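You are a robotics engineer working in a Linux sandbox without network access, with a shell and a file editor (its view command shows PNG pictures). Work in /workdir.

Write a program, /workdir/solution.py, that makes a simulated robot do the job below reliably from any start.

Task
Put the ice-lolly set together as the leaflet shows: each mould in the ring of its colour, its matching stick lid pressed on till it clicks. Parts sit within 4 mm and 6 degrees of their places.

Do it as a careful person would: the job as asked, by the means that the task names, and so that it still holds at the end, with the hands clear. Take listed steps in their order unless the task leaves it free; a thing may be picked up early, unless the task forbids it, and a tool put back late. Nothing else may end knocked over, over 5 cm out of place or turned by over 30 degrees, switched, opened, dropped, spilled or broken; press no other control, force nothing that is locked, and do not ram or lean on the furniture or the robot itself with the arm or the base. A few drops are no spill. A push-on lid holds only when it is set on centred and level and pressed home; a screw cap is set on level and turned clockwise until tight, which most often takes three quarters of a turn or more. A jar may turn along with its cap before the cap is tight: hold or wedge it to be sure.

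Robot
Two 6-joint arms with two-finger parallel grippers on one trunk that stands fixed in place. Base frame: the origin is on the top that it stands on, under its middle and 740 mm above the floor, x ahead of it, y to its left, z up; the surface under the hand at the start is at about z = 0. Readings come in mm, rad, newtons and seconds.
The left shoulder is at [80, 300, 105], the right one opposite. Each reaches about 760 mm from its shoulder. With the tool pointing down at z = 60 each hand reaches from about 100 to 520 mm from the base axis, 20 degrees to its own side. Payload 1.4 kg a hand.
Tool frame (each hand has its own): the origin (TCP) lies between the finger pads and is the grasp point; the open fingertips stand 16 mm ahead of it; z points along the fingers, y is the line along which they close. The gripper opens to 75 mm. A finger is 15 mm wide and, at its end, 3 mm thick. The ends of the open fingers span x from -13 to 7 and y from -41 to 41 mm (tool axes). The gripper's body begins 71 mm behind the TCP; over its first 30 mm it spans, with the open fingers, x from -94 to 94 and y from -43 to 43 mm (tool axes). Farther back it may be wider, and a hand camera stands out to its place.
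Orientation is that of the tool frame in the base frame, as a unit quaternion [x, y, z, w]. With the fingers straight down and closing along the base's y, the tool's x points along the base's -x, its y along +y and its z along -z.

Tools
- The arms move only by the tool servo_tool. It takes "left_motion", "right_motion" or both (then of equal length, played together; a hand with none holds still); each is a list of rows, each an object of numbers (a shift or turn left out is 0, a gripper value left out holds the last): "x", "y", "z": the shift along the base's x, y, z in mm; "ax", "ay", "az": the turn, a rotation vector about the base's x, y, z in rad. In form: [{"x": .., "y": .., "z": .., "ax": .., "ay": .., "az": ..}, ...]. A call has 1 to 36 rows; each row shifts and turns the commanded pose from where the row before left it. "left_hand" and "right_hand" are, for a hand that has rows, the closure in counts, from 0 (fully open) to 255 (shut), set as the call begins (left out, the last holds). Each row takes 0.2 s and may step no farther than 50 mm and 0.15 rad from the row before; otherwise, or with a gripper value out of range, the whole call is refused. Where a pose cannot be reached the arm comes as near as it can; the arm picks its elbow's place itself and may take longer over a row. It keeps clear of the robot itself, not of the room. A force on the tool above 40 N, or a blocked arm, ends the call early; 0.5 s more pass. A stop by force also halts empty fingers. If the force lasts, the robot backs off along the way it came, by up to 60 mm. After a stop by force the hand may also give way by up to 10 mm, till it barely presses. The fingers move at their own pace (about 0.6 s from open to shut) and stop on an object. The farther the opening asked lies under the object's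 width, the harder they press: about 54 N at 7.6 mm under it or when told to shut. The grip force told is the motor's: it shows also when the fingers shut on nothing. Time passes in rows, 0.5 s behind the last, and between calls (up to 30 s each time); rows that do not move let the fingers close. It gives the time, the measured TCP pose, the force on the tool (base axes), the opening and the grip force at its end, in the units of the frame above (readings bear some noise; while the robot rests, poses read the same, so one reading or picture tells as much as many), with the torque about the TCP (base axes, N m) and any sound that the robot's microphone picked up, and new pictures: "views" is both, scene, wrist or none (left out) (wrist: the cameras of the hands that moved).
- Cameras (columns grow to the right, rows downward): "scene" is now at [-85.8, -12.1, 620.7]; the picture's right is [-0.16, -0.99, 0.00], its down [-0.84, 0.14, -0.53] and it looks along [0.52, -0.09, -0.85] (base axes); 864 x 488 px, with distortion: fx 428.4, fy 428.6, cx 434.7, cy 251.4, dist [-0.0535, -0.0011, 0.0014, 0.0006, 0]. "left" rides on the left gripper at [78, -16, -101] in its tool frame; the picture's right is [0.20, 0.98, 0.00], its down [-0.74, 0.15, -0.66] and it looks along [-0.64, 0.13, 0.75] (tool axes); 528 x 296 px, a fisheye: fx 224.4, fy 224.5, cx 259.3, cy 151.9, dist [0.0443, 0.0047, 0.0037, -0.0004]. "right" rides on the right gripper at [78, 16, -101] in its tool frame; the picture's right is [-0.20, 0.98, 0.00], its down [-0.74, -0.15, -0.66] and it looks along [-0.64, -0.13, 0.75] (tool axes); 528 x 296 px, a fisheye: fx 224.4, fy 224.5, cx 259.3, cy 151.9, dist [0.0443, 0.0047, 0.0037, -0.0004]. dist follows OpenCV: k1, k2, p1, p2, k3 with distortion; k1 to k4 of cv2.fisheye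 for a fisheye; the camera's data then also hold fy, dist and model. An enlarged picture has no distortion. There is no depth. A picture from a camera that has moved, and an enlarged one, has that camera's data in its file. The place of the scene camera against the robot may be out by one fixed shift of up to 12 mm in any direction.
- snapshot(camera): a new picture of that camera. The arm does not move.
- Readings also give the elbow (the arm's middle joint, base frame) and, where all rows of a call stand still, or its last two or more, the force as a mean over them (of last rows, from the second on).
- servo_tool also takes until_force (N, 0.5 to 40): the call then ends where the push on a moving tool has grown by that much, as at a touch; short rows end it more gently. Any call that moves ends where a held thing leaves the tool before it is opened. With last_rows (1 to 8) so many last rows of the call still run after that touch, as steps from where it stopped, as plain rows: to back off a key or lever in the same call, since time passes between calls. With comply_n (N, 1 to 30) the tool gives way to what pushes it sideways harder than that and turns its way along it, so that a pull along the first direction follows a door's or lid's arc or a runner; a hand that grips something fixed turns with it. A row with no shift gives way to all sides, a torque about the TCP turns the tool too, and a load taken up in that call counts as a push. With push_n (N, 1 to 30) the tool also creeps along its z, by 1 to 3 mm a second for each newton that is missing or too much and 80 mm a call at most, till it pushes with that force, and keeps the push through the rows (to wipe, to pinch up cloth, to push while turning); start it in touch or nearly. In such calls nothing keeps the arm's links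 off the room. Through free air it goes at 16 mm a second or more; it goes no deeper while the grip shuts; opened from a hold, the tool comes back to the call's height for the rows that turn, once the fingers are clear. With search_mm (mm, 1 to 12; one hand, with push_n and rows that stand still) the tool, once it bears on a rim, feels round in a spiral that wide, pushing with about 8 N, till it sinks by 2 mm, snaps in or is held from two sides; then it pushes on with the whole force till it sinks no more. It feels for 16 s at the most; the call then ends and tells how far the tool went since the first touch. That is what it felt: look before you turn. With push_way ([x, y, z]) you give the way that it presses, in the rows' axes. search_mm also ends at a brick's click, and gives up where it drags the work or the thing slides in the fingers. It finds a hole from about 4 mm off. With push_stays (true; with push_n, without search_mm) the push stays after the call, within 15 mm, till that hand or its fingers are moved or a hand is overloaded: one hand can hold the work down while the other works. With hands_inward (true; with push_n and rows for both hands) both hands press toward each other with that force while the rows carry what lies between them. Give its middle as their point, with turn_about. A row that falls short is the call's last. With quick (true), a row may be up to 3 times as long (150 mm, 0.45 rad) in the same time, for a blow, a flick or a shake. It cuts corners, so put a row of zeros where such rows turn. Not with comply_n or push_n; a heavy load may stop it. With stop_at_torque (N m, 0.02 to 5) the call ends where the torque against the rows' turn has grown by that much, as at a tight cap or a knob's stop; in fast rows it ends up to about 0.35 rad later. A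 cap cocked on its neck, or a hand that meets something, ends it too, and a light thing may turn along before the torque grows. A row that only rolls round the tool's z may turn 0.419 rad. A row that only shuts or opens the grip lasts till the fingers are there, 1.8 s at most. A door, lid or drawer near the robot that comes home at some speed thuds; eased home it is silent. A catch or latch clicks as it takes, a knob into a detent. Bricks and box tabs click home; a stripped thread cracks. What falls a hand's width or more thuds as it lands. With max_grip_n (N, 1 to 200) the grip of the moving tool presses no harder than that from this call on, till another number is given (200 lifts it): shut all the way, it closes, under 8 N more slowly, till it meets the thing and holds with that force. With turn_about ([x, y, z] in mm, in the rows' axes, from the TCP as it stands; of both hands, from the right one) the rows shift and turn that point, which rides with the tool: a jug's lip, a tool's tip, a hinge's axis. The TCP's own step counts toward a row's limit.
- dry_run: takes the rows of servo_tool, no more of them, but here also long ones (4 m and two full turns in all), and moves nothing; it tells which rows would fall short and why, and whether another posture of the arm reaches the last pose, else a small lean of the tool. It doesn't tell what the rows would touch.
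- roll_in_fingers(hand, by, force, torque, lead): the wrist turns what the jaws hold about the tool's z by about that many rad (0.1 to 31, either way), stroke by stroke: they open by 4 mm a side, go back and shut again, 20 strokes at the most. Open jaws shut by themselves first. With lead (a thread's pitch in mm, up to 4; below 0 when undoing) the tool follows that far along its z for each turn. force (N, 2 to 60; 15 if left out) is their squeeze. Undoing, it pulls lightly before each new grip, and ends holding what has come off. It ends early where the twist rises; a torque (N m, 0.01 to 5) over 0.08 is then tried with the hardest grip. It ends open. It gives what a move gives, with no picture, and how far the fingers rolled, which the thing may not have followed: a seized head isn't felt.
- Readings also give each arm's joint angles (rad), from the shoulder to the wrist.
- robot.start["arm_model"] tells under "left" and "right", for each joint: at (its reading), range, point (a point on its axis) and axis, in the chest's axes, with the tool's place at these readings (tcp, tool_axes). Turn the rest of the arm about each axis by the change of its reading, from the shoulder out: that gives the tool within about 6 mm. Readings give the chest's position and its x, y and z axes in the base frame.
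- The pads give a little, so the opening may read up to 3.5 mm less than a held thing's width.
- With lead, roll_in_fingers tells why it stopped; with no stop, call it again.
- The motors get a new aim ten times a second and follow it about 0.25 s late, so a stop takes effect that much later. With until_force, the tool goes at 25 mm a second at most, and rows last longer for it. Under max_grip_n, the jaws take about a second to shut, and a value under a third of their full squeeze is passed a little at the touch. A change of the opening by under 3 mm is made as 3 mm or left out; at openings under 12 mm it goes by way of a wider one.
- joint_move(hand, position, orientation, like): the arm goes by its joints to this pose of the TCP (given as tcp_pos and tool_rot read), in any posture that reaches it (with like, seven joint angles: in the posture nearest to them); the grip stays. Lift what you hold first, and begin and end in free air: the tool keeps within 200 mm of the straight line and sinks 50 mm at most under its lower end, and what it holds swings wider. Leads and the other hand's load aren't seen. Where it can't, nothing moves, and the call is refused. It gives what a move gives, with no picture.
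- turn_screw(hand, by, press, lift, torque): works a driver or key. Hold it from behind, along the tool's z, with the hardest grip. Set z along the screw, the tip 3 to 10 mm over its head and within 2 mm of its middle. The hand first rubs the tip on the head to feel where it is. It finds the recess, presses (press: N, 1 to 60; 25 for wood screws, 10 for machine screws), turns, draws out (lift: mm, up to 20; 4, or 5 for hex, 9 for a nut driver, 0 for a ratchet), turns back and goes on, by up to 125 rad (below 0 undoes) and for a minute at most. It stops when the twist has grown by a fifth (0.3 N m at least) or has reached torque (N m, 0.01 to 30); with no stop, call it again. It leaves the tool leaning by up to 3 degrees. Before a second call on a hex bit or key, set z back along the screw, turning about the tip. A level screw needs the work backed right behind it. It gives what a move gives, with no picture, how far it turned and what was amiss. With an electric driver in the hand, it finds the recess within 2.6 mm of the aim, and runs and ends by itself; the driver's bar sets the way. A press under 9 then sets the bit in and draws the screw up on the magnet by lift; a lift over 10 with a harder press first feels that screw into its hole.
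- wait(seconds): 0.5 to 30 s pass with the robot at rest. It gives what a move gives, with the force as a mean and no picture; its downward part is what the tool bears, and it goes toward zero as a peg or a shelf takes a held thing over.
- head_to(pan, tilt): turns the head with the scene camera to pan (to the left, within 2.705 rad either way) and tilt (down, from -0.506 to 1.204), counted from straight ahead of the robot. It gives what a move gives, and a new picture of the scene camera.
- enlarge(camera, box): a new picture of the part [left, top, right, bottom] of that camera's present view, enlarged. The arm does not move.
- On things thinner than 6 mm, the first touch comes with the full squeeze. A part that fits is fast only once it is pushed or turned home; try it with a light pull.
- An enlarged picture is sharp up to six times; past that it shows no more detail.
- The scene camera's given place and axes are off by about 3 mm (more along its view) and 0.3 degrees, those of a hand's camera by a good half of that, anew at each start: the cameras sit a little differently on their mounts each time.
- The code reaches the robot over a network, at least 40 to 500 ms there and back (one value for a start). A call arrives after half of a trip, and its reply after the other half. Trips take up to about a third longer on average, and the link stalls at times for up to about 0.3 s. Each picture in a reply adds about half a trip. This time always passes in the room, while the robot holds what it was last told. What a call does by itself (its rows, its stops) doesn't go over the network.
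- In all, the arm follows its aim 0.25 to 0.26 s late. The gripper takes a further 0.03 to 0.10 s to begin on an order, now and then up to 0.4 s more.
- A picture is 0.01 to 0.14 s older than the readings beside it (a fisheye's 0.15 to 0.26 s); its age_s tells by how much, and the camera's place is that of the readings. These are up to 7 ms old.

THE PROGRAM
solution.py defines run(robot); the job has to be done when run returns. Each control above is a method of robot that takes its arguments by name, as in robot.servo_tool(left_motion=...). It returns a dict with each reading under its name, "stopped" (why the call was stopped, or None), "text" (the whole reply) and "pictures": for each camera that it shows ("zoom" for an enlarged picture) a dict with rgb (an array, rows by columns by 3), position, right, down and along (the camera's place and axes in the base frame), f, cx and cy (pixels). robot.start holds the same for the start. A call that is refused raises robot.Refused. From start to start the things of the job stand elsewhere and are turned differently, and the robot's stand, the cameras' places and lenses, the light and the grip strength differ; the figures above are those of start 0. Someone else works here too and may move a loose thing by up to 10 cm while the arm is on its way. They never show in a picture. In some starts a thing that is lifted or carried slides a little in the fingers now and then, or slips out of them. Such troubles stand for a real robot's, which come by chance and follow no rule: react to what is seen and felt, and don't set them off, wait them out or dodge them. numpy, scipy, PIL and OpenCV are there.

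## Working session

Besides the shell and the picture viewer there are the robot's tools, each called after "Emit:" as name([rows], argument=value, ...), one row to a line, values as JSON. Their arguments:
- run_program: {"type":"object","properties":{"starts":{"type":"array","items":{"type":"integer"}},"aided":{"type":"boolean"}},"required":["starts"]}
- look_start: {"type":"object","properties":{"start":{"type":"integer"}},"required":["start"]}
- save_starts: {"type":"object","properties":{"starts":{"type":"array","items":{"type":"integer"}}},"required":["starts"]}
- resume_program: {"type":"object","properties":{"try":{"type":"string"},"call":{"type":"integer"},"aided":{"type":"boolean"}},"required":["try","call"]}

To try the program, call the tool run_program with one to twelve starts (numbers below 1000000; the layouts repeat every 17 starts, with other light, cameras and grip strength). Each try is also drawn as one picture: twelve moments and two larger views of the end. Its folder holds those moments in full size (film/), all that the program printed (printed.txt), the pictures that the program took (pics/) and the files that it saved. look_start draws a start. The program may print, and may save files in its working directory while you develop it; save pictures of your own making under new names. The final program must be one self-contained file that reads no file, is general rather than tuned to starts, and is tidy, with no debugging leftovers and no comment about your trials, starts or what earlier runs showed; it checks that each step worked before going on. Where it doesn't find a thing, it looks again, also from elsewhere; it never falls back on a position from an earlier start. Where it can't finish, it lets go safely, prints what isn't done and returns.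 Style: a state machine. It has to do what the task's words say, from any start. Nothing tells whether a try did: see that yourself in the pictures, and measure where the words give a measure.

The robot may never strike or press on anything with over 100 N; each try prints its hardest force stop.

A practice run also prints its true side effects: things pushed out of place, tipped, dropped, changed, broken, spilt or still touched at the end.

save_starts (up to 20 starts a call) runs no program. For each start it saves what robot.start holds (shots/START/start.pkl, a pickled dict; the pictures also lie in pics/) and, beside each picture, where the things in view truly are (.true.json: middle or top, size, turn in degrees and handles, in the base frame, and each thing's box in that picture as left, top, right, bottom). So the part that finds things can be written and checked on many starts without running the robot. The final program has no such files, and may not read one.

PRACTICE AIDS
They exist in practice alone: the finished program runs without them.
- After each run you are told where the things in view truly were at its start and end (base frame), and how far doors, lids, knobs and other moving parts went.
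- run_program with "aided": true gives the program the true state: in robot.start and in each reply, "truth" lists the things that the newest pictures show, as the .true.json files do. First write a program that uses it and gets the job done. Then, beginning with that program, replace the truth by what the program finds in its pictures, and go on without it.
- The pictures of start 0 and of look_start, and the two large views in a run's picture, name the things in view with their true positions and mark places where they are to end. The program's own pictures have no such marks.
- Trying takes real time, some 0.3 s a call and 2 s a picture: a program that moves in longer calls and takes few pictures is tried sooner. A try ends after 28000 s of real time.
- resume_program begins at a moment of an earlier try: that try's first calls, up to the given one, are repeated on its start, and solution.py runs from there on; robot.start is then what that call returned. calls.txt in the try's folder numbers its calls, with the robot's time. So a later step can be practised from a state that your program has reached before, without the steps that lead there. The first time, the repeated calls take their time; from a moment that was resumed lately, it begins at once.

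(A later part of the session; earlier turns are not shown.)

```bash
cd /workdir && cat src/p3_vision.py src/p4_finding.py
```

```text
# ---------------------------------------------------------------------------
# Pictures
# ---------------------------------------------------------------------------

# Lowest and highest hue and least saturation, after white balance.
HUES = {"red": (-14, 11, 0.45), "orange": (14, 34, 0.58), "yellow": (37, 64, 0.48),
        "green": (85, 142, 0.36), "blue": (207, 234, 0.42), "purple": (250, 300, 0.36),
        "teal": (150, 206, 0.13)}

# Shading makes a coloured edge look this many pixels too far in.
EDGE_SHADE = 0.25


def white_of(rgb):
    """The colour of the table top, which is the brightest large thing in view."""
    image = cv2.blur(rgb, (5, 5)).reshape(-1, 3).astype(float)
    grey = image.mean(1)
    low, high = np.percentile(grey, [85, 98])
    return np.median(image[(grey >= low) & (grey <= high)], axis=0)


def camera_pose(picture):
    T = np.eye(4)
    u, _, vt = np.linalg.svd(np.stack([picture["right"], picture["down"], picture["along"]], 1))
    T[:3, :3], T[:3, 3] = u @ vt, picture["position"]
    return T


class View:
    """A white-balanced picture with its camera's lens and pose."""

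    def __init__(self, picture, white, T):
        self.T = T
        self.image = picture["rgb"].astype(np.float32) / np.float32(white)
        self.size = np.array(self.image.shape[1::-1])
        self.focal = np.array([picture["f"], picture.get("fy", picture["f"])], float)
        self.centre = np.array([picture["cx"], picture["cy"]], float) - 0.5
        self.model = picture.get("model")
        self.dist = np.asarray(picture.get("dist", ()), float)
        self.hsv = cv2.cvtColor(cv2.GaussianBlur(self.image, (0, 0), 0.9), cv2.COLOR_RGB2HSV)
        self.masks, self.edges = {}, {}

    def project(self, points):
        x, y, z = np.moveaxis(apply(inv(self.T), points), -1, 0)
        k = self.dist
        if self.model == "fisheye":
            r = np.hypot(x, y) + 1e-9
            t = np.minimum(np.arctan2(r, z), 1.7)
            scale = t * (1 + k[0] * t ** 2 + k[1] * t ** 4 + k[2] * t ** 6 + k[3] * t ** 8) / r
            x, y = x * scale, y * scale
        else:
            x, y = x / np.maximum(z, 1.0), y / np.maximum(z, 1.0)
            if self.model:
                r = np.minimum(x * x + y * y, 3.0)
                scale = 1 + k[0] * r + k[1] * r ** 2 + k[4] * r ** 3
                x, y = (x * scale + 2 * k[2] * x * y + k[3] * (r + 2 * x * x),
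                        y * scale + k[2] * (r + 2 * y * y) + 2 * k[3] * x * y)
        return np.stack([x, y], -1) * self.focal + self.centre

    def rays(self, pixels):
        xy = (np.asarray(pixels, float).reshape(-1, 2) - self.centre) / self.focal
        k = self.dist
        if self.model == "fisheye":
            seen = t = norm(xy) + 1e-9
            for _ in range(8):
                t = seen / (1 + k[0] * t ** 2 + k[1] * t ** 4 + k[2] * t ** 6 + k[3] * t ** 8)
            local = np.c_[xy * (np.sin(t) / seen)[:, None], np.cos(t)]
        else:
            if self.model:
                xy = cv2.undistortPoints(xy[:, None], np.eye(3), k)[:, 0]
            local = np.c_[xy, np.ones(len(xy))]
        return unit(local) @ self.T[:3, :3].T

    def on_level(self, pixels, z):
        """Where the pixels' rays meet the level plane at height z."""
        d = self.rays(pixels)
        return self.T[:3, 3] + d * ((z - self.T[2, 3]) / np.minimum(d[:, 2], -0.02))[:, None]

    def shows(self, pixels, border=3):
        inside = np.all((pixels >= border) & (pixels <= self.size - 1 - border), axis=-1)
        if self.model == "fisheye":
            inside &= norm(pixels - self.centre) < 250
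        return inside

    def sample(self, image, pixels):
        pixels = np.asarray(pixels, np.float32)
        return cv2.remap(image, pixels[..., 0], pixels[..., 1], cv2.INTER_LINEAR, borderMode=cv2.BORDER_REPLICATE)

    def mask(self, colour):
        if colour not in self.masks:
            low, high, saturation = HUES[colour]
            h, s, v = np.moveaxis(self.hsv, -1, 0)
            found = ((h - low) % 360 <= high - low) & (s > saturation) & (s * v > 0.03)
            found = cv2.medianBlur(found.astype(np.uint8), 3)
            self.masks[colour] = cv2.morphologyEx(found, cv2.MORPH_CLOSE, np.ones((3, 3), np.uint8))
        return self.masks[colour]

    def silhouette(self, members):
        """A mask of the members' silhouette, cut to its bounds, and the pixel of its first corner."""
        hulls = [np.clip(self.project(corners), -3e3, 6e3) for _, shape, T in members for corners in shape.corners(T, 24)]
        low, high = (np.clip(f(np.vstack(hulls), 0) + d, 0, self.size).astype(int) for f, d in ((np.min, -1), (np.max, 2)))
        image = np.zeros(np.maximum(high - low, 1)[::-1], np.uint8)
        for hull in hulls if np.all(high > low) else ():
            cv2.fillConvexPoly(image, cv2.convexHull(np.round((hull - low) * 8).astype(np.int32)), 1, shift=3)
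        return image, low

    def covered(self, members, grow=0):
        """A mask of the whole picture that marks the members and some pixels round them."""
        image = np.zeros(self.image.shape[:2], np.uint8)
        if members:
            patch, low = self.silhouette(members)
            rows, columns = np.nonzero(patch)
            image[rows + low[1], columns + low[0]] = 1
        return cv2.dilate(image, np.ones((2 * grow + 1,) * 2, np.uint8))

    def outline(self, colour):
        """Rays along the outer edges of a colour."""
        if colour not in self.edges:
            self.edges[colour] = self.edge(colour)
        return self.grazing(*self.edges[colour])

    def edge(self, colour):
        """Points along the outer edges of a colour, placed to a fraction of a pixel, and their normals."""
        points, normals = [np.zeros((0, 2))], [np.zeros((0, 2))]
        for contour in cv2.findContours(self.mask(colour), cv2.RETR_EXTERNAL, cv2.CHAIN_APPROX_NONE)[0]:
            if len(contour) >= 14:
                c = contour[:, 0].astype(float)
                along = sum(np.roll(c, -k, 0) - np.roll(c, k, 0) for k in (1, 2, 3, 4))
                points.append(c)
                normals.append(unit(np.c_[-along[:, 1], along[:, 0]]))
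        points, normals = np.vstack(points), np.vstack(normals)
        keep = np.flatnonzero(self.shows(points))[::8 if colour == "teal" else 2]
        points, normals = points[keep], normals[keep]
        if len(keep) == 0:
            return points, normals
        steps = np.arange(-3.5, 4.01, 0.25)
        strip = self.sample(self.image, points[:, None] + steps[:, None] * normals[:, None])
        chroma = strip - 0.7 * strip.mean(-1, keepdims=True)
        level = np.einsum("nkc,nc->nk", chroma, unit(chroma[:, 2:7].mean(1) - chroma[:, -7:-2].mean(1)))
        fall = level[:, :-4] - level[:, 4:]
        weight = np.maximum(fall - 0.5 * fall.max(1, keepdims=True), 0) + 1e-9
        return points + (weight @ steps[2:-2] / weight.sum(1) + EDGE_SHADE)[:, None] * normals, normals

    def grazing(self, points, normals):
        if len(points) == 0:
            return Outline(*np.zeros((3, 0, 3)), np.zeros(0))
        rays = self.rays(points)
        outward = self.rays(points + normals) - rays
        return Outline(np.tile(self.T[:3, 3], (len(rays), 1)), rays, unit(outward), norm(outward))


class Outline:
    """Rays that graze a thing: origin, direction, outward normal and the angle of one pixel."""

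    def __init__(self, origin, ray, outward, pixel):
        self.origin, self.ray, self.outward, self.pixel = origin, ray, outward, pixel

    def __len__(self):
        return len(self.ray)

    def __getitem__(self, index):
        return Outline(self.origin[index], self.ray[index], self.outward[index], self.pixel[index])

    def __add__(self, other):
        return Outline(*(np.concatenate([a, b]) for a, b in zip(vars(self).values(), vars(other).values())))

    def moved(self, T):
        return Outline(apply(T, self.origin), self.ray @ T[:3, :3].T, self.outward @ T[:3, :3].T, self.pixel)


# ---------------------------------------------------------------------------
# Fitting shapes to outlines
# ---------------------------------------------------------------------------

def body_gaps(body, T, outlines):
    """ray_gap for a rigid group of (colour, shape, pose) members, with each ray's noise and agreement."""
    out = []
    for colour, outline in outlines.items():
        members = [shape.ray_gap(T @ local, outline) for c, shape, local in body if c == colour and len(outline)]
        if members:
            gap, normal, point = (np.array(x) for x in zip(*members))
            pick = gap.argmin(0), np.arange(len(outline))
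            gap, normal, point = gap[pick], normal[pick], point[pick]
            noise = np.hypot(0.35 * outline.pixel * norm(point - outline.origin), 0.08)
            out.append((gap, normal, point, noise, np.sum(normal * outline.outward, 1)))
    if not out:
        return np.zeros(0), np.zeros((0, 3)), np.zeros((0, 3)), np.zeros(0), np.zeros(0)
    return [np.concatenate(x) for x in zip(*out)]


class Fit:
    """A fitted pose, with the rays that agree with it and its uncertainty (shift, turn)."""

    def __init__(self, T, gap, noise, good, information):
        self.T, self.gap, self.noise, self.good, self.information = T, gap, noise, good, information
        self.count = int(good.sum())
        self.share = self.count / max(len(good), 1)

    def doubt(self):
        return np.sqrt(np.diag(np.linalg.inv(self.information)))


def fit_body(body, T, outlines, slack, scales=(12, 8, 5, 3, 2, 1.2, 0.7, 0.4, 0.3, 0.3), prior=None):
    """Moves a body until its silhouette meets the outlines.

    slack is how far the pose may be expected to lie from the prior (the starting pose unless given):
    three shifts of the origin and three turns, along the axes of the outlines' frame.
    """
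    prior = T if prior is None else prior
    stiffness = np.diag(1 / np.square(slack)) if np.ndim(slack) == 1 else slack
    for scale in scales:
        gap, normal, point, noise, agreement = body_gaps(body, T, outlines)
        width = np.maximum(scale, 2.5 * noise)
        weight = (agreement > (0.3 if scale > 4 else 0.8)) / (1 + (gap / width) ** 2) ** 2
        weight = weight / np.maximum(2.5 * noise, 0.3 * scale) ** 2
        J = np.c_[normal, np.cross(point - T[:3, 3], normal)]
        information = J.T @ (weight[:, None] * J) + stiffness
        strayed = np.r_[T[:3, 3] - prior[:3, 3], cv2.Rodrigues(T[:3, :3] @ prior[:3, :3].T)[0][:, 0]]
        step = np.linalg.solve(information, J.T @ (weight * gap) - stiffness @ strayed)
        step *= min(1.0, 0.35 / (norm(step[3:]) + 1e-9))
        T = shifted(turned(T, step[3:], T[:3, 3]), step[:3])
    gap, _, _, noise, agreement = body_gaps(body, T, outlines)
    return Fit(T, gap, noise, (np.abs(gap) < np.maximum(3 * noise, 0.5)) & (agreement > 0.8), information)


def outlines_near(members, views, reach, count=150):
    """The outlines of each colour that pass within reach (mm) of members of that colour."""
    outlines = {}
    for colour in {colour for colour, _, _ in members if colour in HUES}:
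        for view in views:
            outline = view.outline(colour)
            if len(outline):
                gap = np.min([shape.ray_gap(T, outline)[0] for c, shape, T in members if c == colour], 0)
                near = np.flatnonzero(gap < reach)
                outline = outline[near[::max(1, len(near) // count)]]
                outlines[colour] = outlines[colour] + outline if colour in outlines else outline
    return outlines


def fit_thing(thing, views, slack, reach=15.0):
    scales = [scale for scale in (20, 12, 8, 5, 3, 2, 1.2, 0.7, 0.4, 0.3, 0.3) if scale < reach]
    return fit_body(thing.members, thing.T, outlines_near(thing.placed(), views, reach), slack, scales)


def stitch(tiles):
    """Joins enlarged pictures of one camera pose into one large pinhole picture."""
    f = float(np.median([tile["f"] for tile in tiles]))
    corners = np.array([(np.array(corner) - (t["cx"], t["cy"])) * f / t["f"]
                        for t in tiles for corner in ((0, 0), t["rgb"].shape[1::-1])])
    centre = -corners.min(0)
    size = tuple(int(n) for n in corners.max(0) + centre)
    rgb = np.zeros(size[::-1] + (3,), np.uint8)
    for tile in tiles:
        scale = f / tile["f"]
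        offset = centre - 0.5 - scale * (np.array([tile["cx"], tile["cy"]]) - 0.5)
        M = np.array([[scale, 0, offset[0]], [0, scale, offset[1]]])
        cv2.warpAffine(tile["rgb"], M, size, rgb, cv2.INTER_LINEAR, cv2.BORDER_TRANSPARENT)
    return dict(tiles[0], rgb=rgb, f=f, cx=centre[0], cy=centre[1])


# ---------------------------------------------------------------------------
# Finding the furniture, the stand and the plate in a picture of the whole table
# ---------------------------------------------------------------------------

ON_TABLE = (8, 8, 0.01, 1e-5, 1e-5, 0.1)


def dots(start, end, spacing=12.0):
    return np.linspace(start, end, 2 + int(norm(np.subtract(end, start)) / spacing))


def border(box, grow, spacing=20.0):
    """Points round the upper face of a box, that far outside its edge."""
    (a, b, _), (c, d, z) = box.low - grow, box.high + (grow, grow, 0)
    corners = [(a, b, z), (c, b, z), (c, d, z), (a, d, z)]
    return np.vstack([dots(corners[k - 1], corners[k], spacing) for k in range(4)])


def search_level(view, feature, wanted, unwanted, centre, spans, steps):
    """The level pose at which a feature image is highest on some points and lowest on others."""
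    probes = np.vstack([wanted, unwanted])
    weights = np.r_[np.full(len(wanted), 1 / len(wanted)), np.full(len(unwanted), -1 / len(unwanted))]
    feature = cv2.GaussianBlur(feature.astype(np.float32), (0, 0), 1.5)
    steps = np.array(steps, float)
    for _ in range(4):
        xs, ys, yaws = (c + np.arange(-s, s + 1e-6, d) for c, s, d in zip(centre, spans, steps))
        grid = np.array(list(product(xs, ys, [0.0])))
        scores = np.array([view.sample(feature, view.project(grid[:, None] + apply(spin(2, yaw), probes))) @ weights
                           for yaw in yaws])
        k, n = np.unravel_index(scores.argmax(), scores.shape)
        centre, spans, steps = (grid[n, 0], grid[n, 1], yaws[k]), 1.5 * steps * (np.array(spans) > 0), steps / 2
    return flat_pose(centre[0], centre[1], 0, centre[2]), float(scores.max())


def find_table(view):
    """The table's corner between the two walls."""
    bare = (view.hsv[..., 1] < 0.08) & (view.hsv[..., 2] > 0.3)
    inside, outside = ([*dots((-g, g, 0), (-g, 1100, 0), 40), *dots((-g, g, 0), (-500, g, 0), 25)] for g in (9, -9))
    return Thing("table", search_level(view, bare, inside, outside, (780, -700, 0), (160, 260, 0), (10, 10, 1))[0])


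def find_leaflet(view):
    """The leaflet, by the lines between its panels."""
    grey = view.image.mean(-1)
    lines = cv2.morphologyEx(cv2.GaussianBlur(grey, (0, 0), 1), cv2.MORPH_BLACKHAT, np.ones((9, 9)))
    lines = cv2.dilate(np.clip(lines / (grey + 0.1), 0, 0.1) * 10, np.ones((3, 3)))
< truncated lines 309-335 >
...de = np.vstack([border(board, -8), border(roof, -8)])
    outside = np.vstack([border(board, 14) - (0, 0, 8), border(roof, 14)])
    beside = np.all([np.isinf(box.ray_hit(HERE, eye, unit(outside - eye))) for _, box, _ in thing.members], 0)
    thing.T, score = search_level(view, view.mask("teal") * (view.hsv[..., 1] < 0.5), inside, outside[beside],
                                  centre, (140, 260, rad(36)), (14, 14, rad(6)))
    thing.T = fit_thing(thing, [view], ON_TABLE, 10).T
    return thing if score > 0.3 else None


def levelling(view, racks):
    """The small move of the camera that puts the racks on the table top; rounded edges make them look 1 mm lower."""
    feet = np.array([fit_thing(rack, [view], (10, 10, 15, 0.003, 0.003, 0.05), 10).T[:3, 3] for rack in racks])
    middle = feet.mean(0)
    across = feet[:, 1] - middle[1]
    slope = across @ feet[:, 2] / (across @ across + 200.0 ** 2)
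    return shifted(turned(HERE, -slope * EX, middle), -(middle[2] + 1) * EZ)


def centring(view):
    """The small move of the camera that puts the arms' dark foot plates where they stand."""
    def rim(grow):
        points = np.vstack([apply(T, border(foot, grow, 8.0)) for _, foot, T in MODELS["robot"][1:]])
        return points[np.abs(points[:, 1]) < 255]

    dark = np.clip(0.8 - view.hsv[..., 2], 0, 0.4)
    return inv(search_level(view, dark, rim(-1.5), rim(1.5), (0, 0, 0), (22, 22, rad(0.8)), (2, 2, rad(0.4)))[0])


def steel_outline(view, T):
    """The stand's edge against the table, looked for near where the pose puts it."""
    hull = cv2.convexHull(np.float32(view.project(MODELS["stand"][0][1].corners(T)[0])))[:, 0].astype(float)
    sides = [(dots(a, b, 6)[2:-2], unit(b - a)) for a, b in zip(hull, np.roll(hull, -1, 0))]
    points = np.vstack([p for p, _ in sides])
    normals = np.vstack([np.tile((d[1], -d[0]), (len(p), 1)) for p, d in sides])
    steps = np.arange(-12, 16, 0.5)
    pixels = points[:, None] + steps[:, None] * normals[:, None]
    grey, saturation = view.sample(view.image, pixels).mean(-1), view.sample(view.hsv, pixels)[..., 1]
    beyond = np.min([np.roll(grey, -k, 1) for k in range(3, 13)], 0)
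    rise = (beyond - np.roll(grey, 3, 1))[:, 3:-13]
    rows, at = np.arange(len(points)), rise.argmax(1) + 3
    window = at[:, None] + np.arange(-3, 6)
    near = grey[rows[:, None], window]
    share = np.clip((near - near[:, :1]) / (near[:, -1:] - near[:, :1] + 1e-6), 0, 1)
    points = points + (steps[window[:, -1]] - 0.5 * (share.sum(1) - 0.5))[:, None] * normals
    good = (rise.max(1) > 0.1) & (saturation[rows, at + 8] < 0.1) & (saturation[rows, at - 3] < 0.3) & view.shows(points)
    return view.grazing(points[good], normals[good])


def pin_contrast(view, T, x, radius):
    """How sharply the sides and the top of a pin of that radius show at that end of the stand."""
    top = apply(T, (x, 0, PIN_TOP))
    toward = unit((top - view.T[:3, 3]) * (1, 1, 0))
    turns = np.r_[np.full(6, -np.pi / 2), np.linspace(-1.2, 1.2, 6), np.full(6, np.pi / 2)]
    outward = np.cos(turns)[:, None] * toward + np.sin(turns)[:, None] * np.cross(EZ, toward)
    drop = np.r_[np.linspace(13, 3, 6), np.full(6, 2.0), np.linspace(3, 13, 6)]
    best = 0.0
    for shift in product(np.arange(-1.5, 1.6, 0.5), repeat=2):
        rims = top + (*shift, 0) - drop[:, None] * EZ + np.multiply.outer((radius - 0.8, radius + 0.8), outward)
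        inner, outer = view.sample(view.image, view.project(rims)).mean(-1)
        best = max(best, float(np.mean(np.sqrt(np.abs(np.log((inner + 0.02) / (outer + 0.02)))))))
    return best


def fit_stand(view, T):
    """The rounded edges make the base look about a millimetre higher than it is."""
    base = [("steel", MODELS["stand"][0][1], pose(EZ))]
    for scales in ((6, 4, 2, 1), (1, 0.7, 0.5)):
        fit = fit_body(base, T, {"steel": steel_outline(view, T)}, ON_TABLE, scales)
        T = fit.T
    return fit


def thick_pin_lead(view, T):
    """Positive if the thick pin is at the +x end of the pose."""
    return sum(np.sign(x) * (pin_contrast(view, T, x, PIN_RADII[1]) - pin_contrast(view, T, x, PIN_RADII[0]))
               for x in (-PIN_X, PIN_X))


def find_stand(view):
    _, saturation, value = np.moveaxis(view.hsv, -1, 0)
    dark = np.clip(0.95 - value, 0, 0.45) * (saturation < 0.25) * (1 - view.mask("teal")) * (value > 0.15)
    base = MODELS["stand"][0][1]
    T, _ = search_level(view, dark, np.vstack([border(base, -9), border(base, -40)]), border(base, 12),
                        (330, -50, 0), (150, 280, rad(90)), (14, 14, rad(7.5)))
    fit = fit_stand(view, T)
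    if fit.count < 50:
        return None
    return Thing("stand", fit.T if thick_pin_lead(view, fit.T) > 0 else fit.T @ spin(2, np.pi))


def blobs(mask, least):
    """The pixels (column, row) of each connected patch of a mask, the largest first."""
    _, labels, stats, _ = cv2.connectedComponentsWithStats(mask)
    return [np.argwhere(labels[top:top + height, left:left + width] == k)[:, ::-1] + (left, top)
            for k, (left, top, width, height, area) in sorted(enumerate(stats), key=lambda item: -item[1][4])
            if k and area >= least]


def find_plate(view):
    """The plate, by the pair of coloured patches that best explains its other rings."""
    turns = np.linspace(0, 2 * np.pi, 12, endpoint=False)
    band = 23 * np.c_[np.cos(turns), np.sin(turns), 0 * turns]
    middles = {colour: [(p.min(0) + p.max(0)) / 2 for p in blobs(view.mask(colour), (view.focal[0] / 70) ** 2)[:4]]
               for colour in COLOURS}
    best, most = None, 0.0
    for (first, second), z in product(combinations(COLOURS, 2), (12, PLATE_TOP)):
        step = np.subtract(RINGS[second], RINGS[first])
        for pixels in product(middles[first], middles[second]):
            a, b = view.on_level(pixels, z)
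            if abs(norm(b - a) / norm(step) - 1) < 0.12:
                T = pose((a + b) / 2, EZ * (np.arctan2(*(b - a)[1::-1]) - np.arctan2(*step[::-1])))
                T = T @ pose((*-np.add(RINGS[first], RINGS[second]) / 2, 0))
                seen = sum(view.sample(view.mask(colour), view.project(apply(T, band + (*xy, 0)))[None]).mean()
                           for colour, xy in RINGS.items())
                if seen > most:
                    best, most = T, seen
    if most < 2.0:
        return None
    plate = Thing("plate", best)
    plate.T = fit_thing(plate, [view], (15, 15, 25, 0.15, 0.15, 0.15)).T
    return plate


# ---------------------------------------------------------------------------
# Finding moulds and lids
# ---------------------------------------------------------------------------

AT_REST = (12, 12, 0.7, 0.012, 0.012, 0.3)
LEANING = (8, 8, 3, 0.25, 0.25, 0.25)


def surfaces(things):
    """The level faces that something can lie on."""
    return [(shape, T) for thing in things if thing.kind in ("table", "mould rack", "lid rack", "stand", "plate")
            for _, shape, T in thing.placed() if isinstance(shape, Box) and min(shape.half[:2]) > 50]


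def resting_pose(kind, tilt, yaw):
    """A part's pose on a level face at z = 0, with its middle over the origin."""
    part = Thing(kind, spin(2, yaw) @ spin(1, rad(tilt)))
    return shifted(part.T, -np.r_[part.middle()[:2], part.shape.lowest(part.T)[2]])


RESTING = {kind: [resting_pose(kind, tilt, yaw) for tilt in tilts
                  for yaw in (np.arange(20) * np.pi / 10 if tilt % 180 else [0.0])]
           for kind, tilts in (("mould", (0, 73, 86.3, 180)), ("lid", (71, 112.4, 127)))}
SKINS = {kind: shape.skin(4.0) for kind, shape in SHAPES.items()}


def alike(A, B, distance, angle):
    """Whether two poses of a round part are nearly the same."""
    return norm(A[:3, 3] - B[:3, 3]) < distance and angle_between(A[:3, 2], B[:3, 2]) < angle


class Sight:
    """A view with what is known to stand in it, to tell where a part should show and does not."""

    STRIDE = 4

    def __init__(self, view, things):
        self.view, self.things = view, things
        grid = np.stack(np.meshgrid(*(np.arange(0, n, self.STRIDE) for n in view.size)), -1)
        rays = view.rays(grid)
        boxes = [(shape, T) for thing in things if thing.kind not in ("table", "robot")
                 for _, shape, T in thing.placed() if isinstance(shape, Box) and apply(T, shape.high)[2] > 20]
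        depth = np.min([np.full(len(rays), 1e4)] + [box.ray_hit(T, view.T[:3, 3], rays) for box, T in boxes], 0)
        self.depth = cv2.erode(np.float32(depth.reshape(grid.shape[:2])), np.ones((2, 2)))
        self.furniture = Obstacles([member for thing in things if not thing.shape for member in thing.placed()])
        coloured = np.any([view.mask(colour) for colour in COLOURS], 0)
        hiding = coloured | (view.hsv[..., 2] < 0.3) & (view.mask("teal") == 0)
        self.bare = 1 - cv2.dilate(hiding.astype(np.uint8), np.ones((5, 5)))

    def missing(self, points, pixels):
        """Which points ought to be in plain sight where there is only background."""
        view = self.view
        free = view.sample(self.depth, pixels / self.STRIDE) + 3 > norm(points - view.T[:3, 3])
        return free & view.shows(pixels) & (view.sample(self.bare, pixels) > 0)

    def unexplained(self, colour, slack=3.0):
        """The pixels of a colour that lie farther than slack (mm) from all known things."""
        view = self.view
        known = [member for thing in self.things for member in thing.placed() if member[0] == colour]
        mask = view.mask(colour) * (1 - view.covered(known, 1 + int(slack * view.focal[0] / view.T[2, 3] / 1.4)))
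        paper = view.covered([member for thing in self.things if thing.kind == "leaflet" for member in thing.placed()])
        _, labels = cv2.connectedComponents(mask)
        off_paper = np.bincount(labels[(mask > 0) & (paper == 0)], minlength=labels.max() + 1) > 0
        return cv2.morphologyEx(off_paper[labels].astype(np.uint8), cv2.MORPH_OPEN, np.ones((2, 2)))

    def agreement(self, part, mask):
        """How many pixels of the part show in the mask, and how many should but do not."""
        view = self.view
        patch, low = view.silhouette(part.placed())
        pixels = np.argwhere(patch)[::3, ::-1] + low
        if len(pixels) == 0:
            return 0.0, 0.0
        points = view.T[:3, 3] + (norm(part.middle() - view.T[:3, 3]) + 5) * view.rays(pixels)
        return 3.0 * mask[pixels[:, 1], pixels[:, 0]].sum(), 3.0 * self.missing(points[None], pixels[None]).sum()

    def unrest(self, part):
        """How far a part is sunk into the furniture or, if it lies on its side, how far its rim floats."""
        skin = SKINS[part.kind]
        gaps = self.furniture.clearance(apply(part.T, skin)[:, None], 0.0, 10.0)
        floating = gaps[np.hypot(skin[:, 0], skin[:, 1]) > 20].min() if abs(part.T[2, 2]) < 0.9 else 0.0
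        return max(-gaps.min(), 0.6 * floating)

    def guesses(self, kind, patch, mask, count):
        """Distinct resting poses that put the most of a part on a patch and the least on background."""
        view, shape = self.view, SHAPES[kind]
        eye, ray = view.T[:3, 3], view.rays(patch.mean(0))[0]
        across = axial_pose(eye, ray)[:3, :2]
        cells = np.stack(np.meshgrid(*[np.arange(-52, 53) * 2.0] * 2), -1) @ across.T
        ranked = []
        for face, T in surfaces(self.things):
            level = apply(T, face.high * EZ)[2] + 22
            centre = view.on_level(patch.mean(0), level)[0]
            if level > eye[2] - 20 or face.distance(apply(inv(T), centre - 22 * EZ)) > 50:
                continue
            pixels = view.project(centre + cells)
            feature = np.float32(view.sample(mask, pixels) - 0.8 * self.missing(centre + cells, pixels))
            for rest in RESTING[kind]:
                rest = shifted(rest, centre - 22 * EZ)
                stamp = np.zeros((61, 61), np.float32)
                for corners in shape.corners(rest, 12):
                    flat = (corners - eye) @ across / ((corners - eye) @ ray)[:, None] * norm(centre - eye)
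                    cv2.fillConvexPoly(stamp, cv2.convexHull(np.int32(flat * 4 + 240)), 1.0, shift=3)
                _, score, _, (column, row) = cv2.minMaxLoc(cv2.matchTemplate(feature, stamp, cv2.TM_CCORR))
                place = view.on_level(pixels[row + 30, column + 30], level)[0]
                if np.all(np.abs(apply(inv(T), place) - face.middle)[:2] < face.half[:2] + 10):
                    ranked.append((score / norm(centre - eye) ** 2 * (1 if rest[2, 2] < 0.99 else 1.1), shifted(rest, place - centre)))
        chosen = []
        for _, T in sorted(ranked, key=lambda item: -item[0]):
            if len(chosen) < count and not any(alike(T, C, 9, 0.6) for C in chosen) and self.unrest(Thing(kind, T)) < 3.2:
                chosen.append(T)
        if kind == "lid":
            seats = [t.T @ pose((x, y, LID_RACK_TOP)) for t in self.things if t.kind == "lid rack" for x, y, _ in LID_HOLES]
            seats += [t.T for t in self.things if t.kind == "mould"]
            chosen += [T for T in seats if norm(np.cross(T[:3, 3] - eye, ray)) < 30]
        return chosen

    def locate(self, kind, colour, mask):
        """The best explanation of some of the mask by a part, at rest or leaning on something, and its merit."""
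        results = [(0.0, None, 0.0)]
        for patch in blobs(mask, 30)[:3]:
            for T in self.guesses(kind, patch, mask, 6):
                for slack, weight in ((AT_REST, 1.0), (LEANING, 0.85)):
                    part = Thing(kind, T, colour)
                    fit = fit_thing(part, [self.view], slack, 12)
                    T = part.T = fit.T
                    shown, missing = self.agreement(part, mask)
                    merit = weight * (shown - 2 * missing) * (0.3 + 0.7 * fit.share) / max(1, self.unrest(part) - 1.5)
                    results.append((merit, part, shown))
                    if fit.share > 0.85 or merit < 0.2 * max(result[0] for result in results):
                        break
        merit, part, shown = max(results, key=lambda result: result[0])
        if part:
            rival = max(m for m, other, _ in results if other is None or not alike(other.T, part.T, 14, 0.35))
            area = shown * (norm(part.middle() - self.view.T[:3, 3]) / self.view.focal[0]) ** 2
            part.sure = area > 700 and merit > max(1.1 * rival, 0.55 * shown)
        return part, merit

    def find_parts(self, colour, kinds):
        """Those of a colour's missing parts that the view shows."""
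        mask, found, kinds = self.unexplained(colour), [], list(kinds)
        while kinds:
            part, merit = max((self.locate(kind, colour, mask) for kind in kinds), key=lambda result: result[1])
            if merit < 40:
                break
            found.append(part)
            kinds.remove(part.kind)
            mask = mask * (1 - self.view.covered(part.placed(), 3))
        return found
```

```bash
cd /workdir && cat src/p5_arm.py && sed -n 45,80p src/p4_finding.py
```

```text
# ---------------------------------------------------------------------------
# An arm. Its joint readings are off by some degrees, so it is calibrated from
# its own camera's pictures. Joint vectors are readings; poses are true ones.
# ---------------------------------------------------------------------------

class Trouble(Exception):
    """A step did not go as planned."""


OPEN = 75.0

# Slices of a finger: place along the tool's z, reach along its -x, thickness.
FINGER = ((14.5, 9, 3), (7, 13, 4.4), (0, 17, 5.5), (-10, 25, 8), (-20, 33, 11), (-31, 43, 16), (-45, 58, 23),
          (-64, 94, 29))

# Spheres round the links: frame, centre, radius.
LINKS = ([(1, (0, 0, z), 52) for z in (140, 200, 264)] + [(2, (-60, 0, z), 50) for z in (60, 125, 190, 245)]
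         + [(3, (0, 0, 60), 45)])
UPPER_LINK = Box((-31, -40, -31), (31, 40, UPPER_ARM))
PEDESTAL = Round([(80, 38), (0, 38)])

# Expected errors of the six joints, of the base (shift, turn) and of the camera's mount (shift, turn).
ERROR_SPREAD = np.r_[np.repeat([0.015, 0.045], 3), 9.0, 9.0, 4.0, np.repeat([0.003, 1.0, 0.003], 3)]


def gripper_spheres(hand):
    """Spheres round the shut gripper: x, y, z, radius and the side to which each moves as it opens."""
    y = 18 if hand == "right" else -18
    return np.array([(x, side * thick / 2, z, thick / 2, side) for z, back, thick in FINGER
                     for x in np.linspace(thick / 2 - back, 7 - thick / 2, 4) for side in (-1, 1)]
                    + [(x, y, -89, 17, 0) for x in (-80, -55, -30, -5) for y in (-33, 0, 33)]
                    + [(-44, 0, z, 36, 0) for z in (-115, -145, -175)]
                    + [(x, y * x / 86, -122, 15, 0) for x in (5, 30, 55)] + [(86, y, -113, 24, 0)])


class Arm:
    def __init__(self, robot, hand):
        self.robot, self.hand = robot, hand
        self.read(robot.start)
        self.target, self.lead, self.aim = self.q, np.zeros(6), forward(hand, self.q)
        self.lens = robot.start["pictures"][hand]
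        self.white = white_of(self.lens["rgb"])
        self.mount = inv(self.aim) @ camera_pose(self.lens)
        self.gripper = gripper_spheres(hand)
        self.opening = OPEN
        self.error, self.marks = np.zeros(18), []

    def read(self, reply):
        self.q = joints_from_reading(self.hand, reply[f"{self.hand}_joint angles"])
        self.gap = reply[f"{self.hand}_finger_gap"]
        self.force = np.array(reply[f"{self.hand}_ft_force"])

    def base(self):
        return shifted(turned(HERE, self.error[9:12], ARM_BASE[self.hand]), self.error[6:9])

    def tool(self, q=None):
        return self.base() @ forward(self.hand, (self.q if q is None else q) + self.error[:6])

    def mount_fix(self):
        return shifted(turned(HERE, self.error[15:], self.mount[:3, 3]), self.error[12:15])

    def camera(self, q=None):
        return self.tool(q) @ self.mount_fix() @ self.mount

    def solve(self, T):
        """Joint readings for tool poses, and how far (rad) they stay inside their ranges."""
        q, room = inverse(self.hand, inv(self.base()) @ T)
        q = q - self.error[:6]
        return q, np.minimum(room, np.minimum(q - JOINT_LOW, JOINT_HIGH - q).min(-1))

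    def gripper_points(self, opening):
        return self.gripper[:, :3] + np.multiply.outer(opening, self.gripper[:, 4] / 2)[..., None] * EY

    def frames(self, q):
        """The frames of the links. The error of the base belongs to the hand's readings, not to the shoulder."""
        frames = link_frames(self.hand, q + self.error[:6])
        return frames[:2] + [self.base() @ frame for frame in frames[2:]]

    def spheres(self, q, opening):
        """Centres and radii of the spheres round the links and the gripper, and the frames of the links."""
        frames = self.frames(q)
        links = np.stack([frames[k][..., :3, :] @ (*centre, 1) for k, centre, _ in LINKS], -2)
        centres = np.concatenate([links, apply(frames[-1], self.gripper_points(opening))], -2)
        return centres, np.r_[[radius for _, _, radius in LINKS], self.gripper[:, 3]], frames

    def members(self):
        """The arm as an obstacle to the other one."""
        centres, radii, _ = self.spheres(self.q, OPEN)
        blocks = [*zip(centres[:len(LINKS)], radii), *((apply(self.tool(), (0, 0, z)), 100) for z in (-130, -60))]
        blocks.append((ARM_BASE[self.hand] + 70 * EZ, 70))
        return [(None, Round([(r, r), (-r, r)]), pose(centre)) for centre, r in blocks]

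    # Moving

    def run(self, path, **options):
        """Plays a list of joint vectors, one a row, and tells why it stopped early, if it did."""
        for first in range(0, len(path), 36):
            rows = []
            for T in forward(self.hand, np.array(path[first:first + 36]) + self.lead):
                step = np.r_[T[:3, 3] - self.aim[:3, 3], rotvec(T @ inv(self.aim))]
                rows.append(dict(zip(("x", "y", "z", "ax", "ay", "az"), step.tolist())))
                self.aim = T
            self.reply = self.robot.servo_tool(**{f"{self.hand}_motion": rows}, **options)
            self.read(self.reply)
            stop = self.reply["stopped"] or "out of reach" in self.reply["text"] and "out of reach"
            if stop:
                self.target, self.lead, self.aim = self.q, np.zeros(6), forward(self.hand, self.q)
                return stop
        self.target = path[-1]
        return None

    def move(self, path, **options):
        stop = self.run(path, **options)
        if stop:
            raise Trouble(f"the {self.hand} arm was stopped: {stop}")

    def sweep(self, corners):
        """Moves along straight lines between joint vectors, slowing down at each."""
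        path, start, self.lead = [], self.target + self.lead, np.zeros(6)
        for end in corners:
            fine = forward(self.hand, np.linspace(start, end, 31))
            effort = np.maximum(norm(np.diff(fine[:, :3, 3], axis=0)) / 44, norm(rotvec(fine[1:] @ inv(fine[:-1]))) / 0.135)
            effort = np.r_[0, np.cumsum(np.maximum(effort, np.abs(end - start).max() / 30 / 0.15) + 1e-9)]
            t = np.linspace(0, 1, 2 + int(1.55 * effort[-1]))[1:]
            shares = np.interp(t - np.sin(2 * np.pi * t) / (4 * np.pi), effort / effort[-1], np.linspace(0, 1, 31))
            path += list(start + shares[:, None] * (end - start))
            start = end
        self.move(path + [path[-1]] * 2)

    def straight(self, poses, step):
        """Joint vectors along straight lines through tool poses, step mm apart."""
        path, start = [], self.tool(self.target)
        for end in poses:
            distance, angle = apart(start, end)
            count = 1 + int(max(distance / step, angle / 0.05))
            q, room = self.solve(blend(start, end, np.arange(1, count + 1) / count))
            if room.min() < -0.01:
                raise Trouble(f"the {self.hand} arm cannot reach that far")
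            path, start = path + list(q), end
        return path

    def glide(self, *poses, step=12.0):
        path = self.straight(poses, step)
        self.move(path + [path[-1]])

    def settle(self, tolerance=1.0):
        """Leads the command past the target until the soft joints have arrived."""
        for _ in range(3):
            distance, angle = apart(self.tool(), self.tool(self.target))
            if distance < tolerance and angle < 0.015 * tolerance:
                break
            self.lead = np.clip(self.lead + 0.8 * (self.target - self.q), -0.06, 0.06)
            self.move([self.target] * 2)

    def set_fingers(self, opening, force=200):
        self.opening = min(opening, OPEN)
        counts = int(round(255 * (1 - self.opening / OPEN)))
        self.move([self.target] * (7 if force < 200 else 4), max_grip_n=force, **{f"{self.hand}_hand": counts})

    # Looking

    def view_of(self, picture):
        return View(picture, self.white, self.tool() @ self.mount_fix() @ inv(forward(self.hand, self.q)) @ camera_pose(picture))

    def look(self):
        return self.view_of(self.robot.snapshot(camera=self.hand)["pictures"][self.hand])

    def look_closely(self, points):
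        """An enlarged view of the part of the picture that holds the points."""
        lens = View(self.lens, self.white, self.camera())
        pixels = lens.project(points)
        half = np.clip(np.ptp(pixels, axis=0).max() / 2 + 8, 44, 130)
        middle = np.clip((pixels.min(0) + pixels.max(0)) / 2, half, lens.size - half)
        box = [int(n) for n in np.r_[middle - half, middle + half]]
        return self.view_of(self.robot.enlarge(camera=self.hand, box=box)["pictures"]["zoom"])

    def learn(self, view, things, doubt):
        """Calibrates on the coloured things in a view, and tells how far (mm) they were from where expected."""
        members = [member for thing in things if thing.sure for member in thing.placed() if member[0] in COLOURS]
        eye, expected = pose(view.T[:3, 3]), view.T
        scales = [scale for scale in (45, 35, 25, 18, 12, 8, 5, 3, 2, 1.5, 1, 1) if scale < 1.2 * doubt]
        fit = fit_body([(colour, shape, inv(eye) @ T) for colour, shape, T in members], eye,
                       outlines_near(members, [view], 1.5 * doubt), doubt * np.repeat([0.4, 0.002], 3), scales)
        view.T = eye @ inv(fit.T) @ expected
        to_tool, misses = inv(self.tool() @ self.mount_fix()) @ expected @ inv(view.T), []
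        for colour, shape, T in members:
            outlines = outlines_near([(colour, shape, T)], [view], 5)
            fit = fit_body([(colour, shape, HERE)], T, outlines, (4, 4, 4, 1e-3, 1e-3, 1e-3), (3, 2, 1, 0.7, 0.5))
            if fit.count >= 20 and fit.share > 0.5 and norm(fit.doubt()[:3]) < 3:
                middle = shape.height.mean() * EZ
                self.marks.append((self.q, apply(to_tool @ fit.T, middle), apply(T, middle)))
                ray = unit(apply(expected @ inv(view.T) @ fit.T, middle) - expected[:3, 3])
                misses.append(norm(np.cross(ray, apply(T, middle) - expected[:3, 3])))
        if misses:
            self.calibrate()
        view.T = self.camera()
        return float(np.median(misses)) if len(misses) >= 3 else np.inf

    def calibrate(self):
        q, seen, known = (np.array(column) for column in zip(*self.marks))
        sight = seen - self.mount[:3, 3]
        ray, depth_noise = unit(sight), 1.0 + 0.025 * norm(sight)

        def misfit(error):
            self.error = error
            miss = apply(inv(self.tool(q) @ self.mount_fix()), known[:, None])[:, 0] - seen
            along = np.sum(miss * ray, 1)
            miss = np.c_[(miss - along[:, None] * ray) / 1.5, along / depth_noise]
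            return np.r_[(miss / (1 + norm(miss)[:, None] ** 2 / 2) ** 0.25).ravel(), error / ERROR_SPREAD]

        self.error = least_squares(misfit, self.error, x_scale=ERROR_SPREAD, max_nfev=25).x
    """The leaflet, by the lines between its panels."""
    grey = view.image.mean(-1)
    lines = cv2.morphologyEx(cv2.GaussianBlur(grey, (0, 0), 1), cv2.MORPH_BLACKHAT, np.ones((9, 9)))
    lines = cv2.dilate(np.clip(lines / (grey + 0.1), 0, 0.1) * 10, np.ones((3, 3)))
    tilt = MODELS["leaflet"][0][2]

    def grid(shift):
        upright = [dots((0, y + shift, 10), (0, y + shift, 200), 24) for y in np.linspace(-203, 203, 5)]
        level = [dots((0, -200, z + shift), (0, 200, z + shift), 24) for z in (8, 136)]
        return apply(tilt, np.vstack(upright + level))

    T, score = search_level(view, lines, grid(0), grid(9), (590, -30, 0), (110, 260, rad(12)), (5, 5, rad(2)))
    return Thing("leaflet", T) if score > 0.15 else None


def find_basket(view):
    """The washing basket, by the cloth that shows over its near wall."""
    count, labels, stats, _ = cv2.connectedComponentsWithStats(view.mask("teal") * (view.hsv[..., 1] > 0.5))
    cloth = 1 + np.argmax(stats[1:, cv2.CC_STAT_AREA]) if count > 1 else 0
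    if not cloth or stats[cloth, cv2.CC_STAT_AREA] < (view.focal[0] / 20) ** 2:
        return None
    points = view.on_level(np.argwhere(labels == cloth)[::20, ::-1], 90)
    return Thing("basket", flat_pose(np.median(points[:, 0]) + 25, np.percentile(points[:, 1], 1) + 70, 0, 0))


def find_rack(view, kind, side):
    thing = Thing(kind, HERE)
    board, roof = thing.members[0][1], thing.members[1][1]
    centre = (360, side * 290, 0)
    eye = view.T[:3, 3] - centre
    inside = np.vstack([border(board, -8), border(roof, -8)])
    outside = np.vstack([border(board, 14) - (0, 0, 8), border(roof, 14)])
    beside = np.all([np.isinf(box.ray_hit(HERE, eye, unit(outside - eye))) for _, box, _ in thing.members], 0)
    thing.T, score = search_level(view, view.mask("teal") * (view.hsv[..., 1] < 0.5), inside, outside[beside],
                                  centre, (140, 260, rad(36)), (14, 14, rad(6)))
    thing.T = fit_thing(thing, [view], ON_TABLE, 10).T
```

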